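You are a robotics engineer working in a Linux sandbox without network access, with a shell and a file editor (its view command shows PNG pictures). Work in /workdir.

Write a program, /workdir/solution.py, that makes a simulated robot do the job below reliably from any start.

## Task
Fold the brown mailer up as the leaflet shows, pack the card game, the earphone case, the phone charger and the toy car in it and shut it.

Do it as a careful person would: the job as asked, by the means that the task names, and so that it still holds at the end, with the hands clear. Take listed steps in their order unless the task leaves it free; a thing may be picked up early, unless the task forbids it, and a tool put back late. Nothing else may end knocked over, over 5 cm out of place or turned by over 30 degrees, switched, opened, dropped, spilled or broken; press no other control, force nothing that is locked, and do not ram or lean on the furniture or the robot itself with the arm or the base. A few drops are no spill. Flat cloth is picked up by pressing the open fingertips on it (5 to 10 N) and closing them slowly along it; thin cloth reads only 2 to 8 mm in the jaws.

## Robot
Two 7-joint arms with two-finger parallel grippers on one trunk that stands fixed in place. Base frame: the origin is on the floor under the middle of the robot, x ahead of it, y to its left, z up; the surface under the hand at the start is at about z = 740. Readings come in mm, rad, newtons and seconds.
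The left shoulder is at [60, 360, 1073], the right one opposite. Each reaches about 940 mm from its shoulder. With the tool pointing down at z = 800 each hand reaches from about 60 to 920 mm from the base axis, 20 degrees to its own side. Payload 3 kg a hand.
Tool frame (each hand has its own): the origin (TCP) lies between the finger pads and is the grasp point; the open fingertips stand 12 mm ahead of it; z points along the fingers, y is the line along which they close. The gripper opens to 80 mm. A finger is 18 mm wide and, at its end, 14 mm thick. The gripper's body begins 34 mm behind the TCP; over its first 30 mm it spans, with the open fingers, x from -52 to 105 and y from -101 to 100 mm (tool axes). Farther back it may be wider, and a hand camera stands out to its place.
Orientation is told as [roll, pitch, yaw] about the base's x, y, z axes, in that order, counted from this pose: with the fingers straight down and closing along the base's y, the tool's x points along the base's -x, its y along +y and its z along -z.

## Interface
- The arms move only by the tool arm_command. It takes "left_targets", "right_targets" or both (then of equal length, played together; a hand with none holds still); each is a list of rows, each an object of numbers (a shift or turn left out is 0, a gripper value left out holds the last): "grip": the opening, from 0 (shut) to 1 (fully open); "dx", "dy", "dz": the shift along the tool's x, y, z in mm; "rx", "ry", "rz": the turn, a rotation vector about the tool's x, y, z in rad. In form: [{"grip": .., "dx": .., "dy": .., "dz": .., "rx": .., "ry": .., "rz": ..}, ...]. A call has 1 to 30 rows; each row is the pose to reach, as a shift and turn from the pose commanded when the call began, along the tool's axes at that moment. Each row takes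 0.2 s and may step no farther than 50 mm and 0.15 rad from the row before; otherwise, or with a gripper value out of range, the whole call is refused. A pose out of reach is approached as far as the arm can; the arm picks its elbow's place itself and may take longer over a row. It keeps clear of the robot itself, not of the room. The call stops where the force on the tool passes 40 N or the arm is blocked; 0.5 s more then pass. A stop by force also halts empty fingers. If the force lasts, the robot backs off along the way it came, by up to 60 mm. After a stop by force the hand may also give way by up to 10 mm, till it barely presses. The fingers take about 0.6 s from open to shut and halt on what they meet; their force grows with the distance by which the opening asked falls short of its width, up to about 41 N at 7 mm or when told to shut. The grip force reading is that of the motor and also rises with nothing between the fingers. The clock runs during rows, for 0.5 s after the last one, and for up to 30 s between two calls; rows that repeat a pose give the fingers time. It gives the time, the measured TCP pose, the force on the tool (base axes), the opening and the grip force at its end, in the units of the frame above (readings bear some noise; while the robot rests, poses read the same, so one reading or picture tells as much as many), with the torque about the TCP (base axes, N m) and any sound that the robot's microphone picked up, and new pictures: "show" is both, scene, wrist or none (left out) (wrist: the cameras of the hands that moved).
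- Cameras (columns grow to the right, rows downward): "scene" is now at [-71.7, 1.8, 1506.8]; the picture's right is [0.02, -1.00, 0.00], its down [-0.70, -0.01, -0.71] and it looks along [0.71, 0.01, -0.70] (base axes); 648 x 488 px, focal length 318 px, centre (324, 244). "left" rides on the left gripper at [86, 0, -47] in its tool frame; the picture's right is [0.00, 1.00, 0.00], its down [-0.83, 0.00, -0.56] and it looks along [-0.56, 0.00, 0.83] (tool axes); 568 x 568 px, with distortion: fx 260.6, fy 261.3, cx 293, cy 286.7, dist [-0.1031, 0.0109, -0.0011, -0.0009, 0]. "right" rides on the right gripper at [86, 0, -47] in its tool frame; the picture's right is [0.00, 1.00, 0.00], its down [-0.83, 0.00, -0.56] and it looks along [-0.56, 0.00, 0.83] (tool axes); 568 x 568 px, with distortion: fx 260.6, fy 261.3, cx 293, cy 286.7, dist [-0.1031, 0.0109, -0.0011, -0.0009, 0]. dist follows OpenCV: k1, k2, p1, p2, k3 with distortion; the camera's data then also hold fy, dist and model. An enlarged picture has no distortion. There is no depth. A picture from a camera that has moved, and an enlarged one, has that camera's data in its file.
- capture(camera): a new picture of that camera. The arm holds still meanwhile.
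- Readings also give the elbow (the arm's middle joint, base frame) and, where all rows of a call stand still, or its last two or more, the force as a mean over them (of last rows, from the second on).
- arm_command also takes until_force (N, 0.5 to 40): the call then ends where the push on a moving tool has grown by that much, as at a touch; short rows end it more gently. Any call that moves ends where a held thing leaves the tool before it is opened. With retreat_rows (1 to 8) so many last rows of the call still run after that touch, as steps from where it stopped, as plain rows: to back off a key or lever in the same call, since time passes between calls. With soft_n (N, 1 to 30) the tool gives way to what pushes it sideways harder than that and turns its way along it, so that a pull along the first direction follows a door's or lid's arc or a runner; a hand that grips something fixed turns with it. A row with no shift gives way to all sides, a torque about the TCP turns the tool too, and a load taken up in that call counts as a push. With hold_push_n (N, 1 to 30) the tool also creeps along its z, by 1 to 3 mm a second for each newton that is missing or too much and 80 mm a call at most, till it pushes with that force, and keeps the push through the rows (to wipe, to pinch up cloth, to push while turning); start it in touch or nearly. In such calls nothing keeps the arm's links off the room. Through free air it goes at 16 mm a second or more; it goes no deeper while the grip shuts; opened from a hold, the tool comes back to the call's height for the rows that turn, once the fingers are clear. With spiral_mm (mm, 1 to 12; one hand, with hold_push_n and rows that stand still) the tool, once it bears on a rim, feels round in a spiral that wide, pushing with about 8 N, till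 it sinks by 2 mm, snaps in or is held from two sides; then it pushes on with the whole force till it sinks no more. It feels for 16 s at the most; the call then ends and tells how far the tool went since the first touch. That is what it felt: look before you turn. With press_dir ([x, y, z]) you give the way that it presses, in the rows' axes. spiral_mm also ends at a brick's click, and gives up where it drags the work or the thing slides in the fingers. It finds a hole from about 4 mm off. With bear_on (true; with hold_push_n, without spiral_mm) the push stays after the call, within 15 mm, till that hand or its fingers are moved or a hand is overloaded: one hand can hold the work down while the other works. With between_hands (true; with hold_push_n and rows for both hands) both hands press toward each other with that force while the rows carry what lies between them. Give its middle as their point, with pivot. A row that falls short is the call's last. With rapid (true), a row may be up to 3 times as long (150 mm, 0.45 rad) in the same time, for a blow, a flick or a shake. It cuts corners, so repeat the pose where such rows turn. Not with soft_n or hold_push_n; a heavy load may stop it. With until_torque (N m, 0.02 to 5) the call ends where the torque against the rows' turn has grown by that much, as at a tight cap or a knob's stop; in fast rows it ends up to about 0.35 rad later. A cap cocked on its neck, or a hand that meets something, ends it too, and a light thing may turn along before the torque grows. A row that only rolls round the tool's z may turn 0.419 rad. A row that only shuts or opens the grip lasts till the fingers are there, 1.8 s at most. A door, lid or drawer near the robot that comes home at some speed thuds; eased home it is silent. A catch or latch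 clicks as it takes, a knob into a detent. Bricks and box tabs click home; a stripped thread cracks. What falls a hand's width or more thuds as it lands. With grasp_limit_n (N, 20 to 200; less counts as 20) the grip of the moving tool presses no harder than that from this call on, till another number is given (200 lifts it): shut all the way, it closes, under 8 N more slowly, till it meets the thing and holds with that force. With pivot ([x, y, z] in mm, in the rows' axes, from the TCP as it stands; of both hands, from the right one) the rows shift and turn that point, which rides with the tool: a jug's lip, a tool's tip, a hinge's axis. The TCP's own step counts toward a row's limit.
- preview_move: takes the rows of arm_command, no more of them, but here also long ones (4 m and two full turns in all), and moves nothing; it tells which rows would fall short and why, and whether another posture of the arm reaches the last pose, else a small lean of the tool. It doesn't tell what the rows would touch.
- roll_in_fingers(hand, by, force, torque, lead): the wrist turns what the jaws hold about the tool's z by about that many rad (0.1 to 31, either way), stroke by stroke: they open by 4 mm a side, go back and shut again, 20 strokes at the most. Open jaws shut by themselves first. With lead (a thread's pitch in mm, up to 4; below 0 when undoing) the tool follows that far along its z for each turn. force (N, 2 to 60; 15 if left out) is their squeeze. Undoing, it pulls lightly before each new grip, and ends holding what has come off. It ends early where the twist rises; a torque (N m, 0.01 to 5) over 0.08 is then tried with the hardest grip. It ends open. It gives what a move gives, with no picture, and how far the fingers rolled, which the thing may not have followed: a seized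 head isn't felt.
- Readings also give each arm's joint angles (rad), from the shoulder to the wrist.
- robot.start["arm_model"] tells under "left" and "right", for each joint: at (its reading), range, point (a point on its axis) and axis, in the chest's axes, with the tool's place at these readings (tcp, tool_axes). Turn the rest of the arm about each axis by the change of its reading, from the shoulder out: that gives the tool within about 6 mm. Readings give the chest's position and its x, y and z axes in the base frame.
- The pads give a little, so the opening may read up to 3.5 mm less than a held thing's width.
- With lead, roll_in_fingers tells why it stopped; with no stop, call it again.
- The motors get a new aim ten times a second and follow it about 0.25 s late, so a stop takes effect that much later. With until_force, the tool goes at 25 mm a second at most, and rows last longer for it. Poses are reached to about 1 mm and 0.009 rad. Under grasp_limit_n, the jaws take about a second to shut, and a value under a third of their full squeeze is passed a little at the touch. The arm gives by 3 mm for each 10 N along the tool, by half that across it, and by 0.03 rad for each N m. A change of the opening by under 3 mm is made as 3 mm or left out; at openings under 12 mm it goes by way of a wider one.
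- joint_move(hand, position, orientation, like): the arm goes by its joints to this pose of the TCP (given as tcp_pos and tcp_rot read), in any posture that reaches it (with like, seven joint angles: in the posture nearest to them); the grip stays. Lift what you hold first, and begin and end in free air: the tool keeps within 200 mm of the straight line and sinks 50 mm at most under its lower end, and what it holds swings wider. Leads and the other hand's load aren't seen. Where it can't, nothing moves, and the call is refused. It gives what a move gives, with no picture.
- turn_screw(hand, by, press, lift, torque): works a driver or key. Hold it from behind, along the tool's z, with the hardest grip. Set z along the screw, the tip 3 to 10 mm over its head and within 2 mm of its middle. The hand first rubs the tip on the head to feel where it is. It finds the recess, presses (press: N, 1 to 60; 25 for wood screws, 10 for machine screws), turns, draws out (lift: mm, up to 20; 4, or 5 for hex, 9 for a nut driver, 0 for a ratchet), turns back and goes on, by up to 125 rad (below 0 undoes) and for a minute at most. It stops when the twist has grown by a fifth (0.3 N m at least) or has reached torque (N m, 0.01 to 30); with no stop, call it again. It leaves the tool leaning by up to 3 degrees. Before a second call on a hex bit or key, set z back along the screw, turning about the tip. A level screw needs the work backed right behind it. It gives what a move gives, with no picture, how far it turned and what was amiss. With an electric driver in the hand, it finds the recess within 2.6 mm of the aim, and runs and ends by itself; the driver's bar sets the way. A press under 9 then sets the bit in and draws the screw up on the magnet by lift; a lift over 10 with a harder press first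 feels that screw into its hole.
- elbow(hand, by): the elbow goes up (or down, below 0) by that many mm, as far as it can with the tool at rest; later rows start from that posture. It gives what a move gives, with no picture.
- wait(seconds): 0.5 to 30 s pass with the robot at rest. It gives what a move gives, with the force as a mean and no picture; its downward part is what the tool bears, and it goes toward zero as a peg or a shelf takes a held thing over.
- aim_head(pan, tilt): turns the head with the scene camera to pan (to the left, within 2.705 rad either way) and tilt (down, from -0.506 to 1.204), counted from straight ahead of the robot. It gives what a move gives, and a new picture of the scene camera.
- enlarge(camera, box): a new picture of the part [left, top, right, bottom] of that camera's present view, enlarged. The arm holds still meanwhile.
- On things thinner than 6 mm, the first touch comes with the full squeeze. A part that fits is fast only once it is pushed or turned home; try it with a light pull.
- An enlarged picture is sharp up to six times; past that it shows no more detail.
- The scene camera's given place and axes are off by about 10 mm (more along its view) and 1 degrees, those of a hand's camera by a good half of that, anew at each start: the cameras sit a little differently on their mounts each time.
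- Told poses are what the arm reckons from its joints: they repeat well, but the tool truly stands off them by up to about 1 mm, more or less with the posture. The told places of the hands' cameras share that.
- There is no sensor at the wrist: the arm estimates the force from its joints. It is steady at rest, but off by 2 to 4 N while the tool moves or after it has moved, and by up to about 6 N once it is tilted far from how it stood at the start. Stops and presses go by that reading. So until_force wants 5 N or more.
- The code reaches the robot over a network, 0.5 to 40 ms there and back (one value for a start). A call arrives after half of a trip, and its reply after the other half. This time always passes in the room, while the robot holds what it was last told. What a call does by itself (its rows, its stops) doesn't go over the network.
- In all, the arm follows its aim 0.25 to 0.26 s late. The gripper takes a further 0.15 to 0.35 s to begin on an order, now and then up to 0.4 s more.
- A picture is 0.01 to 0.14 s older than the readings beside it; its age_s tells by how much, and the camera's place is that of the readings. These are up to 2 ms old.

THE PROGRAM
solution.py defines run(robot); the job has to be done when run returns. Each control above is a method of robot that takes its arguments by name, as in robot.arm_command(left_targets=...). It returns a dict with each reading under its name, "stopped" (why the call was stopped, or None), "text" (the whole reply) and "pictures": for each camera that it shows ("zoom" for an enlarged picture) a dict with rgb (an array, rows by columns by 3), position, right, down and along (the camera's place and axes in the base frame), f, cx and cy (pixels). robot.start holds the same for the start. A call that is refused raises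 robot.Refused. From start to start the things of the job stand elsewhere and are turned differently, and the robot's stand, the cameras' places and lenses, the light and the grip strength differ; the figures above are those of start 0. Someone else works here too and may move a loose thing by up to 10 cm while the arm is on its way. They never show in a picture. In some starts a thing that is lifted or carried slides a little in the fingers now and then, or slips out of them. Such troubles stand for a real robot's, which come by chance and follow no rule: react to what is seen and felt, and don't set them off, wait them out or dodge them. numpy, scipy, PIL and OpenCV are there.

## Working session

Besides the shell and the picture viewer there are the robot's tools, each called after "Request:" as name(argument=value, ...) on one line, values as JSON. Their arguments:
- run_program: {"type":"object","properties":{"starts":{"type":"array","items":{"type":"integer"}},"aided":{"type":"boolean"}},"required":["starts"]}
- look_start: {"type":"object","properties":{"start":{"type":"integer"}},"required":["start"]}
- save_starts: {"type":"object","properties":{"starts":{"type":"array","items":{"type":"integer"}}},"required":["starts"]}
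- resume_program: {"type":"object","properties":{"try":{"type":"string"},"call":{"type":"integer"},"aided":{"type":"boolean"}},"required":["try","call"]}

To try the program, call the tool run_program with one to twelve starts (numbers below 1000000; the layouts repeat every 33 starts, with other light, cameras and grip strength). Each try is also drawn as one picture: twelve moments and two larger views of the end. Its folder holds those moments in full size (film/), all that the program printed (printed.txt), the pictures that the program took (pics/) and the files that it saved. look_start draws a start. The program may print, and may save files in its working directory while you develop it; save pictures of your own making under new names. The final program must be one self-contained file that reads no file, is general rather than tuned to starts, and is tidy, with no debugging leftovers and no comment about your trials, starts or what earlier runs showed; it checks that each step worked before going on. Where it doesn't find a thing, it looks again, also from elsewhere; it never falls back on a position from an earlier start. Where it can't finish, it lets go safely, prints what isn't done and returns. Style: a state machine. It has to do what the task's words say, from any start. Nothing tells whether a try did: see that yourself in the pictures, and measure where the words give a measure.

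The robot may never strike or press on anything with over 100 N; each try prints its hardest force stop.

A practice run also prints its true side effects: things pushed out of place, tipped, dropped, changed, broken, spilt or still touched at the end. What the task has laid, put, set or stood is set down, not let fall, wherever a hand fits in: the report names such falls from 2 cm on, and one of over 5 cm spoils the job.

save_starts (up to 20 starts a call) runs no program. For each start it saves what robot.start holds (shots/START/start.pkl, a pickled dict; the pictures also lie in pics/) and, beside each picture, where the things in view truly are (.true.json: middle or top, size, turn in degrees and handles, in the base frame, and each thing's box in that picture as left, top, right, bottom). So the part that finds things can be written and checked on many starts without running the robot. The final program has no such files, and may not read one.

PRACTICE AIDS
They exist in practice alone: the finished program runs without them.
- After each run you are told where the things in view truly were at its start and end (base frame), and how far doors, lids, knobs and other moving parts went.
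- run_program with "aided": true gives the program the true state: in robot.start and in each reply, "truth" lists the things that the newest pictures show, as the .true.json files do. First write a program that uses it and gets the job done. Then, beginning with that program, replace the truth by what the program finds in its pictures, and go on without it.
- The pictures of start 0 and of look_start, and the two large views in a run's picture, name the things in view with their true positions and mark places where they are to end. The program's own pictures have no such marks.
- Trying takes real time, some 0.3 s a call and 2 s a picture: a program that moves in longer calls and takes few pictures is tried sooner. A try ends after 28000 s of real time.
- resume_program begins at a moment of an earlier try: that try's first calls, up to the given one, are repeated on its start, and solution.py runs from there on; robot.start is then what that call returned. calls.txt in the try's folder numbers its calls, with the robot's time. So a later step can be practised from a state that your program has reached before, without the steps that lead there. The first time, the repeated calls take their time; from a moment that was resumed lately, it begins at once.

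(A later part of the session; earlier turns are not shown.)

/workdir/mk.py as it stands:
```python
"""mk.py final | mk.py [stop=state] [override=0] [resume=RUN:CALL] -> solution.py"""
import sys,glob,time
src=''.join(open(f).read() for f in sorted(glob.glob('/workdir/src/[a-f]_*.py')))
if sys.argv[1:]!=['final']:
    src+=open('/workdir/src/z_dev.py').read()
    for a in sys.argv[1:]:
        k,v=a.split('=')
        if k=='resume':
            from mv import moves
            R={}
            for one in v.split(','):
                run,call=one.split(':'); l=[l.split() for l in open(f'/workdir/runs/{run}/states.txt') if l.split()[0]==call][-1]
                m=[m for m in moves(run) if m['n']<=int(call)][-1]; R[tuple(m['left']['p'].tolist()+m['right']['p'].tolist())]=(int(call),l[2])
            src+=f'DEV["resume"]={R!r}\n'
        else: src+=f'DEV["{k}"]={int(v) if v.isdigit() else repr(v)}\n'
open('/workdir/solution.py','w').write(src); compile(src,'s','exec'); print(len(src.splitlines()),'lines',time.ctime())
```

View /workdir/pics/m.png

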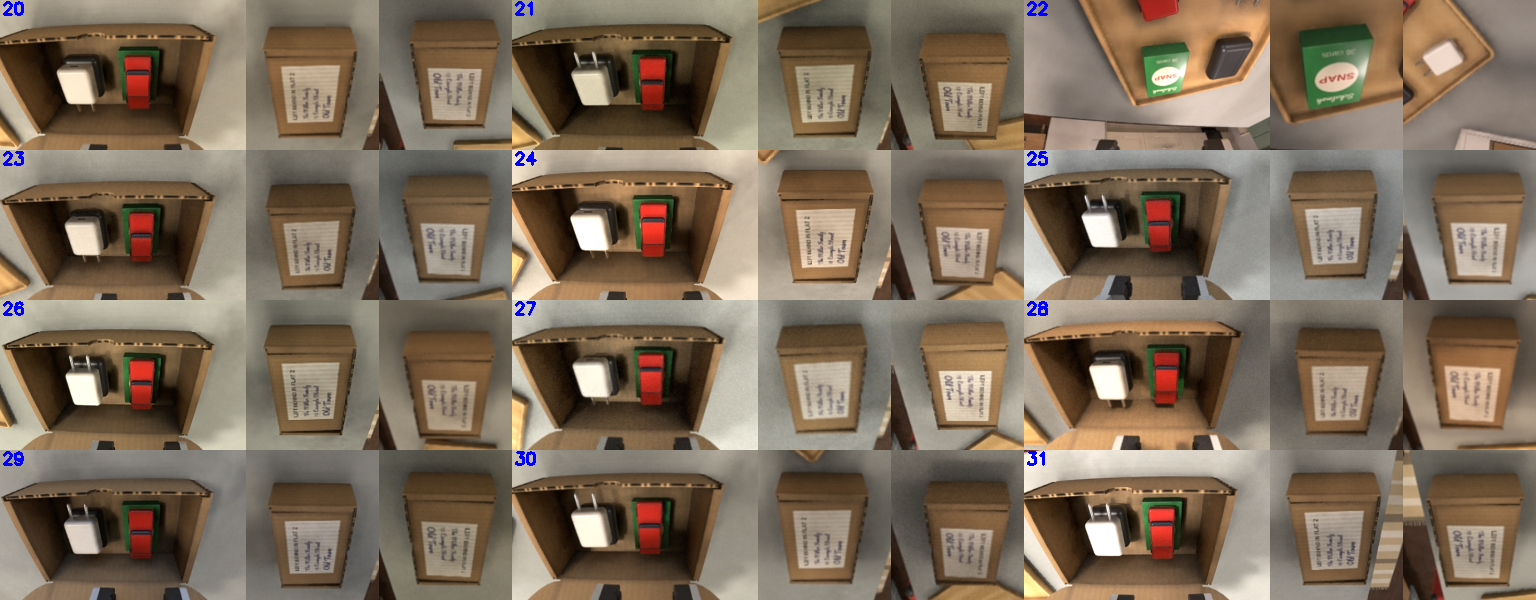

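```bash
cd /workdir && sed -n 60,90p mock.py | cut -c1-260; (OMP_NUM_THREADS=1 timeout 570 python mock.py 22 2>&1 | grep -v "^    spot\|^    l[ae]" | tail -50 | cut -c1-170)
```

```text
    for t,cmd in s.track[::3]:
        for h,(p,R) in cmd.items():
            m=ik.ARM[h].margin(p,R)[0]
            if m<.12: out.append('%s t%.0f %s %.1f'%(h[0],t,p.round().astype(int).tolist(),m))
    return out
def load():
    import glob; G={}; exec(''.join(open(f).read() for f in sorted(glob.glob('/workdir/src/[a-z]_*.py'))),G); return G
def enter(d):
    os.makedirs(d,exist_ok=True); os.chdir(d)
    for f in ('log.txt','moves.txt','states.txt','looks.txt'): open(f,'w').close()
if __name__=='__main__':
    i=int(sys.argv[1]); enter(f'/workdir/mock/{i}'); G=load(); G['DEV'].update(stop=(sys.argv[2:] or [None])[0]); s=Mock(i); G['run'](s); pickle.dump((s.state(),open('states.txt').read().splitlines()[-1]),open(f'/workdir/mock/{i}_{G["DEV"]["stop"]}.pkl','wb'))
    print(open('log.txt').read()); print('IK',margins(s)); s.film(6,'film.png')
    look #33 t35 ok 1.00 cpu0.1 x=509 y=242 | ERR 0.0 -0.1 0.1 
FRONT  #33 t35
ALIGN  #33 t35 edge [475.   -0.1] tray [732.    4.1   0.1]
    look #43 t54 ok 0.99 cpu0.3 front=83 x=509 y=243 | ERR 0.1 -0.1 0.1 
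BACK  #43 t54
ALIGN  #43 t54 edge [475.   -0.1] tray [732.    4.1   0.1]
      touch left.box>tuck:1 left.box>lid:2 left.box>Lw:2 right.pilot>lid:2 right.pilot>tuck:2 right.box>lid:5 right.box>tuck:2
    look #56 t91 ok 0.93 cpu0.3 back=86 front=80 lid=-12 x=515 y=233 | ERR 0.4 -0.1 0.2 Lbaea=-8
LEFT_SIDE  #56 t91
    station [ 556.7  100.  -100. ] tray [732.    4.1   0.1]
    look #67 t111 ok 0.95 cpu0.1 back=66 front=83 lid=-19 x=557 y=101 yaw=-100 | ERR 0.0 -0.1 0.1 
      TXT 80 ['heard: click, click']
    look #87 t153 ok 0.87 cpu0.1 back=83 front=85 lid=-12 x=558 y=101 yaw=-101 | ERR 0.1 0.3 0.1 Linwa=8 Lto=-7
RIGHT_SIDE  #87 t153
    station [ 546.7   10.  -100. ] tray [732.    4.1   0.1]
    look #98 t168 ok 0.85 cpu0.1 back=83 front=85 lid=-12 x=545 y=10 yaw=-100 | ERR 0.2 0.4 0.0 Linwa=8 Lto=-7
      TXT 106 ['stopped in row 3: touch']
      touch right.box>Rw:5 right.box>lid:1
      TXT 111 ['heard: click, click']
    look #118 t211 ok 0.86 cpu0.1 back=87 front=85 lid=-19 Rwi=3 x=547 y=11 yaw=-99 | ERR -0.2 0.0 0.0 Linwa=8 Lto=-8 Rinwa=8 Rto=-8
PACK  #118 t211
    station [566.7 310.  -90. ] tray [732.    4.1   0.1]
    look #129 t227 ok 0.99 cpu0.1 back=85 front=85 lid=-18 Rwi=3 x=566 y=310 yaw=-90 | ERR 0.1 0.0 0.0 Linwa=8 Lto=-8 Rinwa=8 Rto=-8
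      touch left.palm>Lt:2
    look #144 t255 ok 1.00 cpu0.1 back=85 front=85 lid=-18 Rwi=3 x=566 y=309 yaw=-90 | ERR 0.2 -0.2 0.0 Linwa=8 Lto=-8 Rinwa=8 Rto=-8
PACK 1 #145 t257
      TXT 154 ['stopped in row 16: touch']
    look #158 t280 ok 1.00 cpu0.1 back=85 front=85 lid=-18 Rwi=3 x=566 y=309 yaw=-90 | ERR 0.2 -0.2 -0.0 Linwa=8 Lto=-8 Rinwa=8 Rto=-8
PACK 2 #159 t281
    look #172 t303 ok 1.00 cpu0.1 back=85 front=85 lid=-18 Rwi=3 x=566 y=309 yaw=-90 | ERR 0.1 -0.1 0.0 Linwa=8 Lto=-8 Rinwa=8 Rto=-8
PACK 3 #173 t305
    look #186 t326 ok 1.00 cpu0.1 back=85 front=85 lid=-18 Rwi=3 x=566 y=309 yaw=-90 | ERR 0.1 -0.1 0.0 Linwa=8 Lto=-8 Rinwa=8 Rto=-8
    look #192 t331 ok 0.98 cpu0.1 back=85 front=85 lid=-18 Rwi=3 x=566 y=309 yaw=-90 | ERR -0.0 -0.0 0.0 Linwa=8 Lto=-8 Rinwa=8 Rto=-8
WINGS 4 #192 t331
    station [556.7 130.  -90. ] tray [732.1   3.9   0. ]
      TXT 196 ['stopped in row 5: the force passed its limit']
    look #203 t346 ok 0.97 cpu0.1 back=85 front=85 lid=-17 Rwi=3 x=564 y=264 yaw=-90 | ERR -0.1 -0.0 0.0 Linwa=8 Lto=-8 Rinwa=8 Rto=-8
    look #214 t361 ok 0.88 cpu0.1 back=85 front=85 lid=-17 Rwi=3 x=557 y=133 yaw=-89 | ERR -0.0 0.0 0.1 Linwa=8 Lto=-8 Rinwa=8 Rto=-8
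    fork_wings #219 t369 g36/36 back=88 front=85 Lwi=19 lid=-13 Rwi=19 x=554 y=133 yaw=-90
    look #224 t372 ok 0.91 cpu0.1 back=88 front=85 Lwi=19 lid=-13 Rwi=19 x=554 y=133 yaw=-90 | ERR -0.1 -0.0 0.0 Linwa=8 Lto=-8 Rinwa=8 Rto=-8
    push_wings #228 t381 g-0/-0 back=85 front=85 Lwi=52 lid=-11 Rwi=52 x=554 y=134 yaw=-90
    look #233 t385 ok 0.92 cpu0.1 back=85 front=85 Lwi=52 lid=-11 Rwi=52 x=554 y=134 yaw=-90 | ERR 0.0 0.1 0.0 Linwa=8 Lto=-8 Lwi=5 Rinwa=8 Rto=-8 Rwi=5
SHUT 4 #233 t385
    clamp_wings #236 t391 g3/3 back=86 front=85 Lwi=180 lid=-13 Rwi=180 x=550 y=129 yaw=-90
    fold_tuck #243 t409 g62/38 back=87 front=85 Lwi=104 lid=6 Rwi=102 tuck=109 x=550 y=129 yaw=-90
    lower_lid #248 t422 g70/64 front=85 Lwi=104 lid=92 Rwi=102 tuck=87 x=554 y=129 yaw=-90
    look #253 t427 ok 1.00 cpu0.4 front=85 Lwi=104 lid=92 Rwi=102 tuck=87 x=554 y=129 yaw=-90 | ERR -0.1 0.0 0.0 Linwa=8 Lto=-8 Rinwa=8 Rto=-8
PRESS 4 #253 t427

IK []
```

```bash
cd /workdir && python mk.py final && cp -r src src_051 && cp solution.py solution_051.py
```

```text
1719 lines Sun Jan  3 21:35:50 2027
```

Request:
run_program(starts=[55,88,121,73,106,139,79,82,67,68,75,66], aided=false)

```text
start 55: the program ran to its end; ended at 488 s after 234 calls; force stops 1, the hardest at 40 N; side effects: none; picture: runs/051_start55/film.png
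truly, at the start (base frame, mm): brown mailer middle [639.0, 269.0, 741.0], turned -12.0 degrees; card game middle [692.0, -48.0, 753.0], turned 175.0 degrees; brown mailer inside top [640.0, 273.0, 743.0], turned -12.0 degrees; earphone case middle [772.0, -46.0, 755.0], turned -94.0 degrees; phone charger middle [775.0, 50.0, 755.0], turned -100.0 degrees; toy car middle [692.0, 54.0, 754.0], turned -84.0 degrees; brown mailer left wall top middle [488.0, 301.0, 741.0], turned to -0.0 degrees (shut 90.0, open 0.0); brown mailer left outer wall middle [519.0, 294.0, 741.0], turned to -0.0 degrees (shut 90.0, open 0.0); brown mailer left inner wall middle [457.0, 308.0, 741.0], turned to -0.0 degrees (shut 90.0, open 0.0); brown mailer left front ear middle [509.0, 210.0, 741.0], turned to -0.0 degrees (shut 90.0, open 0.0); brown mailer left back ear middle [545.0, 375.0, 741.0], turned to 0.0 degrees (shut 90.0, open 0.0); brown mailer front wall middle [621.0, 185.0, 741.0], turned to 0.0 degrees (shut 90.0, open 0.0); lost property tray middle [732.0, 4.0, 748.0], turned -180.0 degrees; brown mailer back wall middle [657.0, 352.0, 741.0], turned to -0.0 degrees (shut 90.0, open 0.0); brown mailer left lid wing middle [574.0, 457.0, 741.0], turned to 0.0 degrees (shut 90.0, open 0.0); brown mailer lid middle [675.0, 434.0, 741.0], turned to -0.0 degrees (shut 90.0, open 0.0)
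truly, at the end (base frame, mm): brown mailer right wall top middle [563.0, 41.0, 800.0], turned to 85.3 degrees (shut 90.0, open 0.0); brown mailer left wall top middle [556.0, 221.0, 800.0], turned to 83.5 degrees (shut 90.0, open 0.0); brown mailer right lid wing middle [563.0, 53.0, 776.0], turned to 101.0 degrees (shut 90.0, open 0.0); brown mailer right outer wall middle [563.0, 37.0, 771.0], turned to 89.5 degrees (shut 90.0, open 0.0); brown mailer left lid wing middle [557.0, 208.0, 776.0], turned to 103.2 degrees (shut 90.0, open 0.0); brown mailer right inner wall middle [563.0, 44.0, 772.0], turned to 93.9 degrees (shut 90.0, open 0.0); brown mailer left outer wall middle [556.0, 224.0, 771.0], turned to 89.6 degrees (shut 90.0, open 0.0); brown mailer left inner wall middle [557.0, 217.0, 772.0], turned to 95.7 degrees (shut 90.0, open 0.0); brown mailer lid middle [560.0, 131.0, 797.0], turned to 91.4 degrees (shut 90.0, open 0.0); brown mailer front wall middle [503.0, 129.0, 770.0], turned to 89.3 degrees (shut 90.0, open 0.0); brown mailer back wall middle [616.0, 133.0, 771.0], turned to 91.0 degrees (shut 90.0, open 0.0); lost property tray middle [732.0, 4.0, 748.0], turned -180.0 degrees
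truly, parts that move: brown mailer left wall top turns from 90 (shut) to 0 (open) degrees: -0 at the start, -0 to 83.7 on the way, 83.5 at the end; brown mailer left outer wall turns from 90 (shut) to 0 (open) degrees: -0 at the start, -1.6 to 90.4 on the way, 89.6 at the end; brown mailer left inner wall turns from 90 (shut) to 0 (open) degrees: -0 at the start, -0 to 109.3 on the way, 95.7 at the end; brown mailer left front ear turns from 90 (shut) to 0 (open) degrees: -0 at the start, -10.7 to 172 on the way, 89.5 at the end; brown mailer left back ear turns from 90 (shut) to 0 (open) degrees: 0 at the start, -31.5 to 168.8 on the way, 89.5 at the end; brown mailer front wall turns from 90 (shut) to 0 (open) degrees: 0 at the start, 0 to 139.9 on the way, 89.3 at the end; brown mailer back wall turns from 90 (shut) to 0 (open) degrees: -0 at the start, -0 to 149.1 on the way, 91 at the end; brown mailer left lid wing turns from 90 (shut) to 0 (open) degrees: 0 at the start, 0 to 172 on the way, 103.2 at the end
The mailer is folded, packed and shut.

start 88: the program ran to its end; ended at 504 s after 234 calls; force stops 1, the hardest at 40 N; side effects: none; picture: runs/051_start88/film.png
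truly, at the start (base frame, mm): brown mailer middle [639.0, 268.0, 741.0], turned -12.0 degrees; card game middle [692.0, -48.0, 753.0], turned 175.0 degrees; brown mailer inside top [640.0, 272.0, 743.0], turned -12.0 degrees; earphone case middle [772.0, -46.0, 755.0], turned -94.0 degrees; phone charger middle [775.0, 50.0, 755.0], turned -100.0 degrees; toy car middle [692.0, 54.0, 754.0], turned -84.0 degrees; brown mailer left wall top middle [488.0, 301.0, 741.0], turned to -0.0 degrees (shut 90.0, open 0.0); brown mailer left inner wall middle [457.0, 307.0, 741.0], turned to -0.0 degrees (shut 90.0, open 0.0); brown mailer left outer wall middle [520.0, 294.0, 741.0], turned to -0.0 degrees (shut 90.0, open 0.0); brown mailer left back ear middle [545.0, 375.0, 741.0], turned to 0.0 degrees (shut 90.0, open 0.0); brown mailer left front ear middle [509.0, 210.0, 741.0], turned to -0.0 degrees (shut 90.0, open 0.0); brown mailer left lid wing middle [574.0, 457.0, 741.0], turned to 0.0 degrees (shut 90.0, open 0.0); brown mailer back wall middle [657.0, 352.0, 741.0], turned to -0.0 degrees (shut 90.0, open 0.0); lost property tray middle [732.0, 4.0, 748.0], turned -180.0 degrees; brown mailer front wall middle [622.0, 185.0, 741.0], turned to 0.0 degrees (shut 90.0, open 0.0); brown mailer lid middle [675.0, 434.0, 741.0], turned to -0.0 degrees (shut 90.0, open 0.0)
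truly, at the end (base frame, mm): brown mailer right wall top middle [552.0, 44.0, 800.0], turned to 82.3 degrees (shut 90.0, open 0.0); brown mailer left wall top middle [566.0, 224.0, 800.0], turned to 79.3 degrees (shut 90.0, open 0.0); brown mailer right lid wing middle [553.0, 56.0, 776.0], turned to 101.4 degrees (shut 90.0, open 0.0); brown mailer right outer wall middle [551.0, 40.0, 771.0], turned to 89.6 degrees (shut 90.0, open 0.0); brown mailer right inner wall middle [552.0, 48.0, 772.0], turned to 96.9 degrees (shut 90.0, open 0.0); brown mailer left lid wing middle [565.0, 211.0, 776.0], turned to 103.2 degrees (shut 90.0, open 0.0); brown mailer left outer wall middle [566.0, 227.0, 771.0], turned to 89.6 degrees (shut 90.0, open 0.0); brown mailer left inner wall middle [565.0, 220.0, 772.0], turned to 99.8 degrees (shut 90.0, open 0.0); brown mailer lid middle [559.0, 134.0, 797.0], turned to 91.3 degrees (shut 90.0, open 0.0); brown mailer back wall middle [614.0, 129.0, 771.0], turned to 91.2 degrees (shut 90.0, open 0.0); brown mailer front wall middle [502.0, 138.0, 770.0], turned to 89.2 degrees (shut 90.0, open 0.0); lost property tray middle [732.0, 4.0, 748.0], turned -180.0 degrees
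truly, parts that move: brown mailer left wall top turns from 90 (shut) to 0 (open) degrees: -0 at the start, -0 to 79.5 on the way, 79.3 at the end; brown mailer left inner wall turns from 90 (shut) to 0 (open) degrees: -0 at the start, -0 to 115.8 on the way, 99.8 at the end; brown mailer left outer wall turns from 90 (shut) to 0 (open) degrees: -0 at the start, -0.7 to 90.2 on the way, 89.6 at the end; brown mailer left back ear turns from 90 (shut) to 0 (open) degrees: 0 at the start, -27.8 to 164.4 on the way, 89.5 at the end; brown mailer left front ear turns from 90 (shut) to 0 (open) degrees: -0 at the start, -12.3 to 172 on the way, 89.5 at the end; brown mailer left lid wing turns from 90 (shut) to 0 (open) degrees: 0 at the start, 0 to 172 on the way, 103.2 at the end; brown mailer back wall turns from 90 (shut) to 0 (open) degrees: -0 at the start, -0 to 148.1 on the way, 91.2 at the end; brown mailer front wall turns from 90 (shut) to 0 (open) degrees: 0 at the start, 0 to 140.7 on the way, 89.2 at the end
The mailer is folded, packed and shut.

start 121: the program ran to its end; ended at 471 s after 222 calls; force stops 0; side effects: none; picture: runs/051_start121/film.png
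truly, at the start (base frame, mm): brown mailer middle [639.0, 269.0, 741.0], turned -12.0 degrees; card game middle [692.0, -48.0, 753.0], turned 175.0 degrees; brown mailer inside top [640.0, 273.0, 743.0], turned -12.0 degrees; earphone case middle [772.0, -46.0, 755.0], turned -94.0 degrees; phone charger middle [775.0, 50.0, 755.0], turned -100.0 degrees; toy car middle [692.0, 54.0, 754.0], turned -84.0 degrees; brown mailer left back ear middle [545.0, 375.0, 741.0], turned to 0.0 degrees (shut 90.0, open 0.0); brown mailer left outer wall middle [519.0, 294.0, 741.0], turned to -0.0 degrees (shut 90.0, open 0.0); brown mailer left wall top middle [488.0, 301.0, 741.0], turned to -0.0 degrees (shut 90.0, open 0.0); brown mailer left lid wing middle [574.0, 457.0, 741.0], turned to 0.0 degrees (shut 90.0, open 0.0); brown mailer back wall middle [657.0, 352.0, 741.0], turned to -0.0 degrees (shut 90.0, open 0.0); brown mailer left inner wall middle [457.0, 308.0, 741.0], turned to -0.0 degrees (shut 90.0, open 0.0); brown mailer lid middle [675.0, 434.0, 741.0], turned to -0.0 degrees (shut 90.0, open 0.0); brown mailer left front ear middle [509.0, 210.0, 741.0], turned to -0.0 degrees (shut 90.0, open 0.0); lost property tray middle [732.0, 4.0, 748.0], turned -180.0 degrees; brown mailer front wall middle [621.0, 185.0, 741.0], turned to 0.0 degrees (shut 90.0, open 0.0)
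truly, at the end (base frame, mm): brown mailer left wall top middle [559.0, 232.0, 800.0], turned to 84.5 degrees (shut 90.0, open 0.0); brown mailer right wall top middle [556.0, 52.0, 800.0], turned to 82.2 degrees (shut 90.0, open 0.0); brown mailer left lid wing middle [559.0, 219.0, 776.0], turned to 103.2 degrees (shut 90.0, open 0.0); brown mailer left outer wall middle [559.0, 235.0, 771.0], turned to 89.5 degrees (shut 90.0, open 0.0); brown mailer left inner wall middle [559.0, 228.0, 772.0], turned to 94.8 degrees (shut 90.0, open 0.0); brown mailer right lid wing middle [556.0, 64.0, 776.0], turned to 101.0 degrees (shut 90.0, open 0.0); brown mailer right outer wall middle [555.0, 48.0, 771.0], turned to 89.6 degrees (shut 90.0, open 0.0); brown mailer right inner wall middle [556.0, 55.0, 772.0], turned to 97.0 degrees (shut 90.0, open 0.0); brown mailer lid middle [558.0, 142.0, 797.0], turned to 91.3 degrees (shut 90.0, open 0.0); brown mailer back wall middle [613.0, 141.0, 771.0], turned to 91.1 degrees (shut 90.0, open 0.0); brown mailer front wall middle [500.0, 143.0, 770.0], turned to 89.2 degrees (shut 90.0, open 0.0); lost property tray middle [733.0, 4.0, 748.0], turned -180.0 degrees
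truly, parts that move: brown mailer left back ear turns from 90 (shut) to 0 (open) degrees: 0 at the start, -43.3 to 171.5 on the way, 89.5 at the end; brown mailer left outer wall turns from 90 (shut) to 0 (open) degrees: -0 at the start, -1.7 to 90.4 on the way, 89.5 at the end; brown mailer left wall top turns from 90 (shut) to 0 (open) degrees: -0 at the start, -0 to 84.9 on the way, 84.5 at the end; brown mailer left lid wing turns from 90 (shut) to 0 (open) degrees: 0 at the start, 0 to 172 on the way, 103.2 at the end; brown mailer back wall turns from 90 (shut) to 0 (open) degrees: -0 at the start, -0 to 152 on the way, 91.1 at the end; brown mailer left inner wall turns from 90 (shut) to 0 (open) degrees: -0 at the start, -0 to 111.1 on the way, 94.8 at the end; brown mailer lid turns from 90 (shut) to 0 (open) degrees: -0 at the start, -20.1 to 91.3 on the way, 91.3 at the end; brown mailer left front ear turns from 90 (shut) to 0 (open) degrees: -0 at the start, -13.2 to 172 on the way, 89.5 at the end
The mailer is folded, packed and shut.

start 73: the program ran to its end; ended at 488 s after 239 calls; force stops 1, the hardest at 40 N; side effects: none; picture: runs/051_start73/film.png
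truly, at the start (base frame, mm): brown mailer middle [697.0, 344.0, 741.0], turned -26.0 degrees; card game middle [753.0, 79.0, 753.0], turned 71.0 degrees; brown mailer inside top [698.0, 347.0, 743.0], turned -26.0 degrees; earphone case middle [735.0, 1.0, 755.0], turned 162.0 degrees; phone charger middle [827.0, -27.0, 755.0], turned 156.0 degrees; toy car middle [852.0, 53.0, 754.0], turned 172.0 degrees; brown mailer left front ear middle [556.0, 319.0, 741.0], turned to -0.0 degrees (shut 90.0, open 0.0); brown mailer left inner wall middle [529.0, 426.0, 741.0], turned to -0.0 degrees (shut 90.0, open 0.0); brown mailer left wall top middle [558.0, 412.0, 741.0], turned to -0.0 degrees (shut 90.0, open 0.0); brown mailer left outer wall middle [587.0, 398.0, 741.0], turned to -0.0 degrees (shut 90.0, open 0.0); brown mailer front wall middle [659.0, 267.0, 741.0], turned to 0.0 degrees (shut 90.0, open 0.0); brown mailer left back ear middle [631.0, 470.0, 741.0], turned to 0.0 degrees (shut 90.0, open 0.0); brown mailer back wall middle [735.0, 421.0, 741.0], turned to -0.0 degrees (shut 90.0, open 0.0); brown mailer left lid wing middle [679.0, 542.0, 741.0], turned to 0.0 degrees (shut 90.0, open 0.0); brown mailer right front ear middle [763.0, 218.0, 741.0], turned to -0.0 degrees (shut 90.0, open 0.0)
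truly, at the end (base frame, mm): brown mailer left wall top middle [586.0, 215.0, 800.0], turned to 82.4 degrees (shut 90.0, open 0.0); brown mailer right wall top middle [588.0, 35.0, 800.0], turned to 84.3 degrees (shut 90.0, open 0.0); brown mailer left lid wing middle [587.0, 202.0, 776.0], turned to 103.2 degrees (shut 90.0, open 0.0); brown mailer right lid wing middle [589.0, 47.0, 776.0], turned to 101.3 degrees (shut 90.0, open 0.0); brown mailer left outer wall middle [586.0, 218.0, 771.0], turned to 89.6 degrees (shut 90.0, open 0.0); brown mailer right outer wall middle [588.0, 31.0, 771.0], turned to 89.5 degrees (shut 90.0, open 0.0); brown mailer left inner wall middle [586.0, 211.0, 772.0], turned to 96.9 degrees (shut 90.0, open 0.0); brown mailer right inner wall middle [588.0, 38.0, 772.0], turned to 94.9 degrees (shut 90.0, open 0.0); brown mailer lid middle [588.0, 125.0, 797.0], turned to 91.2 degrees (shut 90.0, open 0.0); brown mailer back wall middle [643.0, 126.0, 771.0], turned to 91.2 degrees (shut 90.0, open 0.0); brown mailer front wall middle [530.0, 124.0, 770.0], turned to 89.2 degrees (shut 90.0, open 0.0); lost property tray middle [793.0, 25.0, 748.0], turned 75.0 degrees
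truly, parts that move: brown mailer left front ear turns from 90 (shut) to 0 (open) degrees: -0 at the start, -10.1 to 172 on the way, 89.5 at the end; brown mailer left inner wall turns from 90 (shut) to 0 (open) degrees: -0 at the start, -0 to 111.3 on the way, 96.9 at the end; brown mailer left wall top turns from 90 (shut) to 0 (open) degrees: -0 at the start, -0 to 82.5 on the way, 82.4 at the end; brown mailer left outer wall turns from 90 (shut) to 0 (open) degrees: -0 at the start, -1.8 to 90.4 on the way, 89.6 at the end; brown mailer front wall turns from 90 (shut) to 0 (open) degrees: 0 at the start, 0 to 139.7 on the way, 89.2 at the end; brown mailer left back ear turns from 90 (shut) to 0 (open) degrees: 0 at the start, -27.4 to 166.6 on the way, 89.5 at the end; brown mailer back wall turns from 90 (shut) to 0 (open) degrees: -0 at the start, -0 to 147.5 on the way, 91.2 at the end; brown mailer left lid wing turns from 90 (shut) to 0 (open) degrees: 0 at the start, 0 to 172 on the way, 103.2 at the end
The mailer is folded, packed and shut.

start 106: the program ran to its end; ended at 502 s after 248 calls; force stops 0; side effects: none; picture: runs/051_start106/film.png
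truly, at the start (base frame, mm): brown mailer middle [697.0, 344.0, 741.0], turned -26.0 degrees; card game middle [753.0, 79.0, 753.0], turned 71.0 degrees; brown mailer inside top [698.0, 347.0, 743.0], turned -26.0 degrees; earphone case middle [735.0, 1.0, 755.0], turned 162.0 degrees; phone charger middle [827.0, -27.0, 755.0], turned 156.0 degrees; toy car middle [852.0, 53.0, 754.0], turned 172.0 degrees; brown mailer left wall top middle [558.0, 412.0, 741.0], turned to -0.0 degrees (shut 90.0, open 0.0); brown mailer left outer wall middle [587.0, 398.0, 741.0], turned to -0.0 degrees (shut 90.0, open 0.0); brown mailer left inner wall middle [529.0, 426.0, 741.0], turned to -0.0 degrees (shut 90.0, open 0.0); brown mailer left front ear middle [556.0, 319.0, 741.0], turned to -0.0 degrees (shut 90.0, open 0.0); brown mailer left back ear middle [631.0, 470.0, 741.0], turned to 0.0 degrees (shut 90.0, open 0.0); brown mailer front wall middle [659.0, 267.0, 741.0], turned to 0.0 degrees (shut 90.0, open 0.0); brown mailer back wall middle [735.0, 421.0, 741.0], turned to -0.0 degrees (shut 90.0, open 0.0); brown mailer left lid wing middle [679.0, 542.0, 741.0], turned to 0.0 degrees (shut 90.0, open 0.0); brown mailer lid middle [772.0, 496.0, 741.0], turned to -0.0 degrees (shut 90.0, open 0.0); brown mailer right front ear middle [763.0, 218.0, 741.0], turned to -0.0 degrees (shut 90.0, open 0.0)
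truly, at the end (base frame, mm): brown mailer left wall top middle [585.0, 214.0, 800.0], turned to 82.4 degrees (shut 90.0, open 0.0); brown mailer right wall top middle [588.0, 33.0, 800.0], turned to 83.1 degrees (shut 90.0, open 0.0); brown mailer left lid wing middle [585.0, 201.0, 776.0], turned to 103.2 degrees (shut 90.0, open 0.0); brown mailer left outer wall middle [585.0, 217.0, 771.0], turned to 89.6 degrees (shut 90.0, open 0.0); brown mailer left inner wall middle [585.0, 210.0, 772.0], turned to 96.9 degrees (shut 90.0, open 0.0); brown mailer right lid wing middle [589.0, 46.0, 776.0], turned to 101.2 degrees (shut 90.0, open 0.0); brown mailer right outer wall middle [589.0, 30.0, 771.0], turned to 89.6 degrees (shut 90.0, open 0.0); brown mailer right inner wall middle [588.0, 37.0, 772.0], turned to 96.1 degrees (shut 90.0, open 0.0); brown mailer lid middle [587.0, 124.0, 797.0], turned to 91.2 degrees (shut 90.0, open 0.0); brown mailer back wall middle [642.0, 125.0, 771.0], turned to 91.2 degrees (shut 90.0, open 0.0); brown mailer front wall middle [530.0, 122.0, 770.0], turned to 89.2 degrees (shut 90.0, open 0.0); lost property tray middle [793.0, 23.0, 748.0], turned 75.0 degrees
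truly, parts that move: brown mailer left wall top turns from 90 (shut) to 0 (open) degrees: -0 at the start, -0 to 85.8 on the way, 82.4 at the end; brown mailer left outer wall turns from 90 (shut) to 0 (open) degrees: -0 at the start, -1.8 to 90.3 on the way, 89.6 at the end; brown mailer left inner wall turns from 90 (shut) to 0 (open) degrees: -0 at the start, -0 to 110.6 on the way, 96.9 at the end; brown mailer left front ear turns from 90 (shut) to 0 (open) degrees: -0 at the start, -12.4 to 172 on the way, 89.5 at the end; brown mailer left back ear turns from 90 (shut) to 0 (open) degrees: 0 at the start, -27.8 to 169.7 on the way, 89.5 at the end; brown mailer front wall turns from 90 (shut) to 0 (open) degrees: 0 at the start, 0 to 140.8 on the way, 89.2 at the end; brown mailer back wall turns from 90 (shut) to 0 (open) degrees: -0 at the start, -0 to 148.1 on the way, 91.2 at the end; brown mailer left lid wing turns from 90 (shut) to 0 (open) degrees: 0 at the start, 0 to 172 on the way, 103.2 at the end
Trouble with packing the four things: a finger came down on the phone charger or its neighbour
The mailer is folded, packed and shut.

start 139: the program ran to its end; ended at 561 s after 288 calls; force stops 0; side effects: none; picture: runs/051_start139/film.png
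truly, at the start (base frame, mm): brown mailer middle [697.0, 344.0, 741.0], turned -26.0 degrees; card game middle [753.0, 79.0, 753.0], turned 71.0 degrees; brown mailer inside top [698.0, 348.0, 743.0], turned -26.0 degrees; earphone case middle [735.0, 1.0, 755.0], turned 162.0 degrees; phone charger middle [827.0, -26.0, 755.0], turned 156.0 degrees; toy car middle [852.0, 53.0, 754.0], turned 172.0 degrees; brown mailer left wall top middle [558.0, 412.0, 741.0], turned to -0.0 degrees (shut 90.0, open 0.0); brown mailer left inner wall middle [529.0, 426.0, 741.0], turned to -0.0 degrees (shut 90.0, open 0.0); brown mailer left outer wall middle [587.0, 398.0, 741.0], turned to -0.0 degrees (shut 90.0, open 0.0); brown mailer left front ear middle [556.0, 319.0, 741.0], turned to -0.0 degrees (shut 90.0, open 0.0); brown mailer left back ear middle [631.0, 470.0, 741.0], turned to 0.0 degrees (shut 90.0, open 0.0); brown mailer front wall middle [659.0, 268.0, 741.0], turned to 0.0 degrees (shut 90.0, open 0.0); brown mailer back wall middle [734.0, 421.0, 741.0], turned to -0.0 degrees (shut 90.0, open 0.0); brown mailer left lid wing middle [679.0, 542.0, 741.0], turned to 0.0 degrees (shut 90.0, open 0.0); brown mailer lid middle [771.0, 496.0, 741.0], turned to -0.0 degrees (shut 90.0, open 0.0); lost property tray middle [793.0, 27.0, 748.0], turned 76.0 degrees
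truly, at the end (base frame, mm): brown mailer right wall top middle [591.0, 39.0, 800.0], turned to 86.1 degrees (shut 90.0, open 0.0); brown mailer left wall top middle [587.0, 220.0, 800.0], turned to 81.7 degrees (shut 90.0, open 0.0); brown mailer right lid wing middle [591.0, 52.0, 776.0], turned to 101.3 degrees (shut 90.0, open 0.0); brown mailer right outer wall middle [591.0, 36.0, 771.0], turned to 89.5 degrees (shut 90.0, open 0.0); brown mailer left lid wing middle [588.0, 207.0, 776.0], turned to 103.2 degrees (shut 90.0, open 0.0); brown mailer left outer wall middle [587.0, 223.0, 771.0], turned to 89.6 degrees (shut 90.0, open 0.0); brown mailer right inner wall middle [591.0, 43.0, 771.0], turned to 93.1 degrees (shut 90.0, open 0.0); brown mailer left inner wall middle [587.0, 216.0, 772.0], turned to 97.5 degrees (shut 90.0, open 0.0); brown mailer lid middle [590.0, 130.0, 797.0], turned to 91.3 degrees (shut 90.0, open 0.0); brown mailer front wall middle [532.0, 128.0, 770.0], turned to 89.3 degrees (shut 90.0, open 0.0); brown mailer back wall middle [645.0, 131.0, 771.0], turned to 91.1 degrees (shut 90.0, open 0.0); lost property tray middle [795.0, 24.0, 748.0], turned 75.0 degrees
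truly, parts that move: brown mailer left wall top turns from 90 (shut) to 0 (open) degrees: -0 at the start, -0 to 81.9 on the way, 81.7 at the end; brown mailer left inner wall turns from 90 (shut) to 0 (open) degrees: -0 at the start, -0 to 110 on the way, 97.5 at the end; brown mailer left outer wall turns from 90 (shut) to 0 (open) degrees: -0 at the start, -1.1 to 90.4 on the way, 89.6 at the end; brown mailer left front ear turns from 90 (shut) to 0 (open) degrees: -0 at the start, -12.5 to 170.4 on the way, 89.5 at the end; brown mailer left back ear turns from 90 (shut) to 0 (open) degrees: 0 at the start, -18.5 to 165.6 on the way, 89.5 at the end; brown mailer front wall turns from 90 (shut) to 0 (open) degrees: 0 at the start, 0 to 140.8 on the way, 89.3 at the end; brown mailer back wall turns from 90 (shut) to 0 (open) degrees: -0 at the start, -0 to 144.3 on the way, 91.1 at the end; brown mailer left lid wing turns from 90 (shut) to 0 (open) degrees: 0 at the start, 0 to 172 on the way, 103.2 at the end
Trouble with laying the blank at the table's edge: the blank does not follow the fingers
Trouble with packing the four things: a finger came down on the phone charger or its neighbour
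The mailer is folded, packed and shut.

start 79: the program ran to its end; ended at 455 s after 228 calls; force stops 1, the hardest at 40 N; side effects: none; picture: runs/051_start79/film.png
truly, at the start (base frame, mm): brown mailer middle [619.0, 232.0, 741.0], turned -99.0 degrees; card game middle [562.0, -137.0, 753.0], turned 129.0 degrees; brown mailer inside top [623.0, 232.0, 743.0], turned -99.0 degrees; earphone case middle [619.0, -193.0, 755.0], turned -140.0 degrees; phone charger middle [690.0, -129.0, 755.0], turned -146.0 degrees; toy car middle [635.0, -66.0, 754.0], turned -130.0 degrees; lost property tray middle [627.0, -129.0, 748.0], turned 134.0 degrees; brown mailer front wall middle [534.0, 245.0, 741.0], turned to 0.0 degrees (shut 90.0, open 0.0); brown mailer right front ear middle [518.0, 131.0, 741.0], turned to -0.0 degrees (shut 90.0, open 0.0); brown mailer left front ear middle [553.0, 358.0, 741.0], turned to -0.0 degrees (shut 90.0, open 0.0); brown mailer right outer wall middle [601.0, 111.0, 741.0], turned to -0.0 degrees (shut 90.0, open 0.0); brown mailer right wall top middle [596.0, 79.0, 741.0], turned to 0.0 degrees (shut 90.0, open 0.0); brown mailer left outer wall middle [637.0, 354.0, 741.0], turned to -0.0 degrees (shut 90.0, open 0.0); brown mailer right inner wall middle [591.0, 48.0, 741.0], turned to 0.0 degrees (shut 90.0, open 0.0); brown mailer left wall top middle [642.0, 386.0, 741.0], turned to 0.0 degrees (shut 90.0, open 0.0); brown mailer back wall middle [703.0, 220.0, 741.0], turned to -0.0 degrees (shut 90.0, open 0.0)
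truly, at the end (base frame, mm): brown mailer right wall top middle [560.0, 21.0, 800.0], turned to 83.4 degrees (shut 90.0, open 0.0); brown mailer left wall top middle [557.0, 202.0, 800.0], turned to 84.4 degrees (shut 90.0, open 0.0); brown mailer right lid wing middle [561.0, 34.0, 776.0], turned to 101.4 degrees (shut 90.0, open 0.0); brown mailer right outer wall middle [560.0, 18.0, 771.0], turned to 89.6 degrees (shut 90.0, open 0.0); brown mailer right inner wall middle [560.0, 25.0, 772.0], turned to 95.8 degrees (shut 90.0, open 0.0); brown mailer left lid wing middle [558.0, 188.0, 776.0], turned to 103.2 degrees (shut 90.0, open 0.0); brown mailer left outer wall middle [557.0, 205.0, 771.0], turned to 89.5 degrees (shut 90.0, open 0.0); brown mailer left inner wall middle [557.0, 198.0, 772.0], turned to 94.8 degrees (shut 90.0, open 0.0); brown mailer lid middle [559.0, 111.0, 797.0], turned to 91.5 degrees (shut 90.0, open 0.0); brown mailer back wall middle [615.0, 112.0, 771.0], turned to 90.9 degrees (shut 90.0, open 0.0); brown mailer front wall middle [502.0, 110.0, 770.0], turned to 89.3 degrees (shut 90.0, open 0.0); lost property tray middle [627.0, -129.0, 748.0], turned 134.0 degrees
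truly, parts that move: brown mailer front wall turns from 90 (shut) to 0 (open) degrees: 0 at the start, 0 to 141.5 on the way, 89.3 at the end; brown mailer right front ear turns from 90 (shut) to 0 (open) degrees: -0 at the start, -14 to 172 on the way, 89.5 at the end; brown mailer left front ear turns from 90 (shut) to 0 (open) degrees: -0 at the start, -14 to 172 on the way, 89.5 at the end; brown mailer right outer wall turns from 90 (shut) to 0 (open) degrees: -0 at the start, -0 to 90.4 on the way, 89.6 at the end; brown mailer right wall top turns from 90 (shut) to 0 (open) degrees: 0 at the start, 0 to 87.3 on the way, 83.4 at the end; brown mailer left outer wall turns from 90 (shut) to 0 (open) degrees: -0 at the start, -1.8 to 90.2 on the way, 89.5 at the end; brown mailer right inner wall turns from 90 (shut) to 0 (open) degrees: 0 at the start, 0 to 111 on the way, 95.8 at the end; brown mailer left wall top turns from 90 (shut) to 0 (open) degrees: 0 at the start, 0 to 84.6 on the way, 84.4 at the end
The mailer is folded, packed and shut.

start 82: the program ran to its end; ended at 472 s after 232 calls; force stops 0; side effects: none; picture: runs/051_start82/film.png
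truly, at the start (base frame, mm): brown mailer middle [562.0, 345.0, 741.0], turned -93.0 degrees; card game middle [669.0, 58.0, 753.0], turned 14.0 degrees; brown mailer inside top [566.0, 345.0, 743.0], turned -93.0 degrees; earphone case middle [594.0, 31.0, 755.0], turned 105.0 degrees; phone charger middle [621.0, -62.0, 755.0], turned 99.0 degrees; toy car middle [701.0, -38.0, 754.0], turned 115.0 degrees; brown mailer front wall middle [477.0, 350.0, 741.0], turned to 0.0 degrees (shut 90.0, open 0.0); brown mailer left front ear middle [485.0, 464.0, 741.0], turned to -0.0 degrees (shut 90.0, open 0.0); brown mailer right front ear middle [471.0, 235.0, 741.0], turned to -0.0 degrees (shut 90.0, open 0.0); brown mailer left outer wall middle [569.0, 467.0, 741.0], turned to -0.0 degrees (shut 90.0, open 0.0); brown mailer right outer wall middle [555.0, 223.0, 741.0], turned to -0.0 degrees (shut 90.0, open 0.0); lost property tray middle [648.0, -4.0, 748.0], turned 19.0 degrees; brown mailer left wall top middle [571.0, 500.0, 741.0], turned to 0.0 degrees (shut 90.0, open 0.0); brown mailer right wall top middle [553.0, 190.0, 741.0], turned to 0.0 degrees (shut 90.0, open 0.0); brown mailer right inner wall middle [551.0, 159.0, 741.0], turned to 0.0 degrees (shut 90.0, open 0.0); brown mailer left inner wall middle [573.0, 531.0, 741.0], turned to 0.0 degrees (shut 90.0, open 0.0)
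truly, at the end (base frame, mm): brown mailer right wall top middle [542.0, 124.0, 800.0], turned to 81.2 degrees (shut 90.0, open 0.0); brown mailer left wall top middle [553.0, 304.0, 800.0], turned to 85.1 degrees (shut 90.0, open 0.0); brown mailer right lid wing middle [544.0, 136.0, 776.0], turned to 101.6 degrees (shut 90.0, open 0.0); brown mailer right outer wall middle [542.0, 120.0, 771.0], turned to 89.6 degrees (shut 90.0, open 0.0); brown mailer right inner wall middle [543.0, 128.0, 772.0], turned to 98.0 degrees (shut 90.0, open 0.0); brown mailer left lid wing middle [552.0, 291.0, 776.0], turned to 103.2 degrees (shut 90.0, open 0.0); brown mailer left outer wall middle [553.0, 307.0, 771.0], turned to 89.5 degrees (shut 90.0, open 0.0); brown mailer left inner wall middle [552.0, 300.0, 772.0], turned to 94.2 degrees (shut 90.0, open 0.0); brown mailer lid middle [548.0, 214.0, 797.0], turned to 91.3 degrees (shut 90.0, open 0.0); brown mailer back wall middle [603.0, 211.0, 771.0], turned to 91.1 degrees (shut 90.0, open 0.0); brown mailer front wall middle [491.0, 217.0, 770.0], turned to 89.3 degrees (shut 90.0, open 0.0); lost property tray middle [648.0, -4.0, 748.0], turned 19.0 degrees
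truly, parts that move: brown mailer front wall turns from 90 (shut) to 0 (open) degrees: 0 at the start, 0 to 139.8 on the way, 89.3 at the end; brown mailer left front ear turns from 90 (shut) to 0 (open) degrees: -0 at the start, -10.4 to 172 on the way, 89.5 at the end; brown mailer right front ear turns from 90 (shut) to 0 (open) degrees: -0 at the start, -10.4 to 170.7 on the way, 89.5 at the end; brown mailer left outer wall turns from 90 (shut) to 0 (open) degrees: -0 at the start, -1 to 90.4 on the way, 89.5 at the end; brown mailer right outer wall turns from 90 (shut) to 0 (open) degrees: -0 at the start, -0 to 90.4 on the way, 89.6 at the end; brown mailer left wall top turns from 90 (shut) to 0 (open) degrees: 0 at the start, 0 to 85.9 on the way, 85.1 at the end; brown mailer right wall top turns from 90 (shut) to 0 (open) degrees: 0 at the start, 0 to 84.1 on the way, 81.2 at the end; brown mailer right inner wall turns from 90 (shut) to 0 (open) degrees: 0 at the start, 0 to 106.2 on the way, 98 at the end
The mailer is folded, packed and shut.

start 67: the program ran to its end; ended at 459 s after 226 calls; force stops 0; side effects: none; picture: runs/051_start67/film.png
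truly, at the start (base frame, mm): brown mailer middle [601.0, 210.0, 741.0], turned -100.0 degrees; card game middle [588.0, -143.0, 753.0], turned 113.0 degrees; brown mailer inside top [605.0, 210.0, 743.0], turned -100.0 degrees; earphone case middle [628.0, -212.0, 755.0], turned -156.0 degrees; phone charger middle [714.0, -170.0, 755.0], turned -162.0 degrees; toy car middle [678.0, -95.0, 754.0], turned -146.0 degrees; brown mailer front wall middle [517.0, 225.0, 741.0], turned to 0.0 degrees (shut 90.0, open 0.0); brown mailer right outer wall middle [579.0, 90.0, 741.0], turned to -0.0 degrees (shut 90.0, open 0.0); brown mailer back wall middle [685.0, 195.0, 741.0], turned to -0.0 degrees (shut 90.0, open 0.0); brown mailer right front ear middle [498.0, 112.0, 741.0], turned to -0.0 degrees (shut 90.0, open 0.0); brown mailer right wall top middle [573.0, 58.0, 741.0], turned to 0.0 degrees (shut 90.0, open 0.0); brown mailer right back ear middle [663.0, 82.0, 741.0], turned to 0.0 degrees (shut 90.0, open 0.0); brown mailer left outer wall middle [622.0, 331.0, 741.0], turned to -0.0 degrees (shut 90.0, open 0.0); lost property tray middle [653.0, -153.0, 748.0], turned 118.0 degrees; brown mailer left front ear middle [538.0, 338.0, 741.0], turned to -0.0 degrees (shut 90.0, open 0.0); brown mailer right inner wall middle [568.0, 27.0, 741.0], turned to 0.0 degrees (shut 90.0, open 0.0)
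truly, at the end (base frame, mm): brown mailer left wall top middle [567.0, 268.0, 800.0], turned to 84.4 degrees (shut 90.0, open 0.0); brown mailer right wall top middle [565.0, 87.0, 800.0], turned to 83.4 degrees (shut 90.0, open 0.0); brown mailer left lid wing middle [567.0, 255.0, 776.0], turned to 103.2 degrees (shut 90.0, open 0.0); brown mailer left outer wall middle [567.0, 271.0, 771.0], turned to 89.5 degrees (shut 90.0, open 0.0); brown mailer left inner wall middle [566.0, 264.0, 772.0], turned to 94.9 degrees (shut 90.0, open 0.0); brown mailer right lid wing middle [566.0, 100.0, 776.0], turned to 100.9 degrees (shut 90.0, open 0.0); brown mailer right outer wall middle [565.0, 84.0, 771.0], turned to 89.6 degrees (shut 90.0, open 0.0); brown mailer right inner wall middle [565.0, 91.0, 772.0], turned to 95.8 degrees (shut 90.0, open 0.0); brown mailer lid middle [567.0, 178.0, 797.0], turned to 91.4 degrees (shut 90.0, open 0.0); brown mailer back wall middle [622.0, 177.0, 771.0], turned to 91.0 degrees (shut 90.0, open 0.0); brown mailer front wall middle [509.0, 178.0, 770.0], turned to 89.3 degrees (shut 90.0, open 0.0); lost property tray middle [653.0, -153.0, 748.0], turned 118.0 degrees
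truly, parts that move: brown mailer front wall turns from 90 (shut) to 0 (open) degrees: 0 at the start, 0 to 142.5 on the way, 89.3 at the end; brown mailer right outer wall turns from 90 (shut) to 0 (open) degrees: -0 at the start, -0 to 90.3 on the way, 89.6 at the end; brown mailer back wall turns from 90 (shut) to 0 (open) degrees: -0 at the start, -0 to 156 on the way, 91 at the end; brown mailer right front ear turns from 90 (shut) to 0 (open) degrees: -0 at the start, -17.2 to 172 on the way, 89.5 at the end; brown mailer right wall top turns from 90 (shut) to 0 (open) degrees: 0 at the start, 0 to 87.3 on the way, 83.4 at the end; brown mailer right back ear turns from 90 (shut) to 0 (open) degrees: 0 at the start, -57.4 to 172 on the way, 89.5 at the end; brown mailer left outer wall turns from 90 (shut) to 0 (open) degrees: -0 at the start, -1.5 to 90 on the way, 89.5 at the end; brown mailer left front ear turns from 90 (shut) to 0 (open) degrees: -0 at the start, -17.2 to 172 on the way, 89.5 at the end
The mailer is folded, packed and shut.

start 68: the program ran to its end; ended at 448 s after 221 calls; force stops 0; side effects: none; picture: runs/051_start68/film.png
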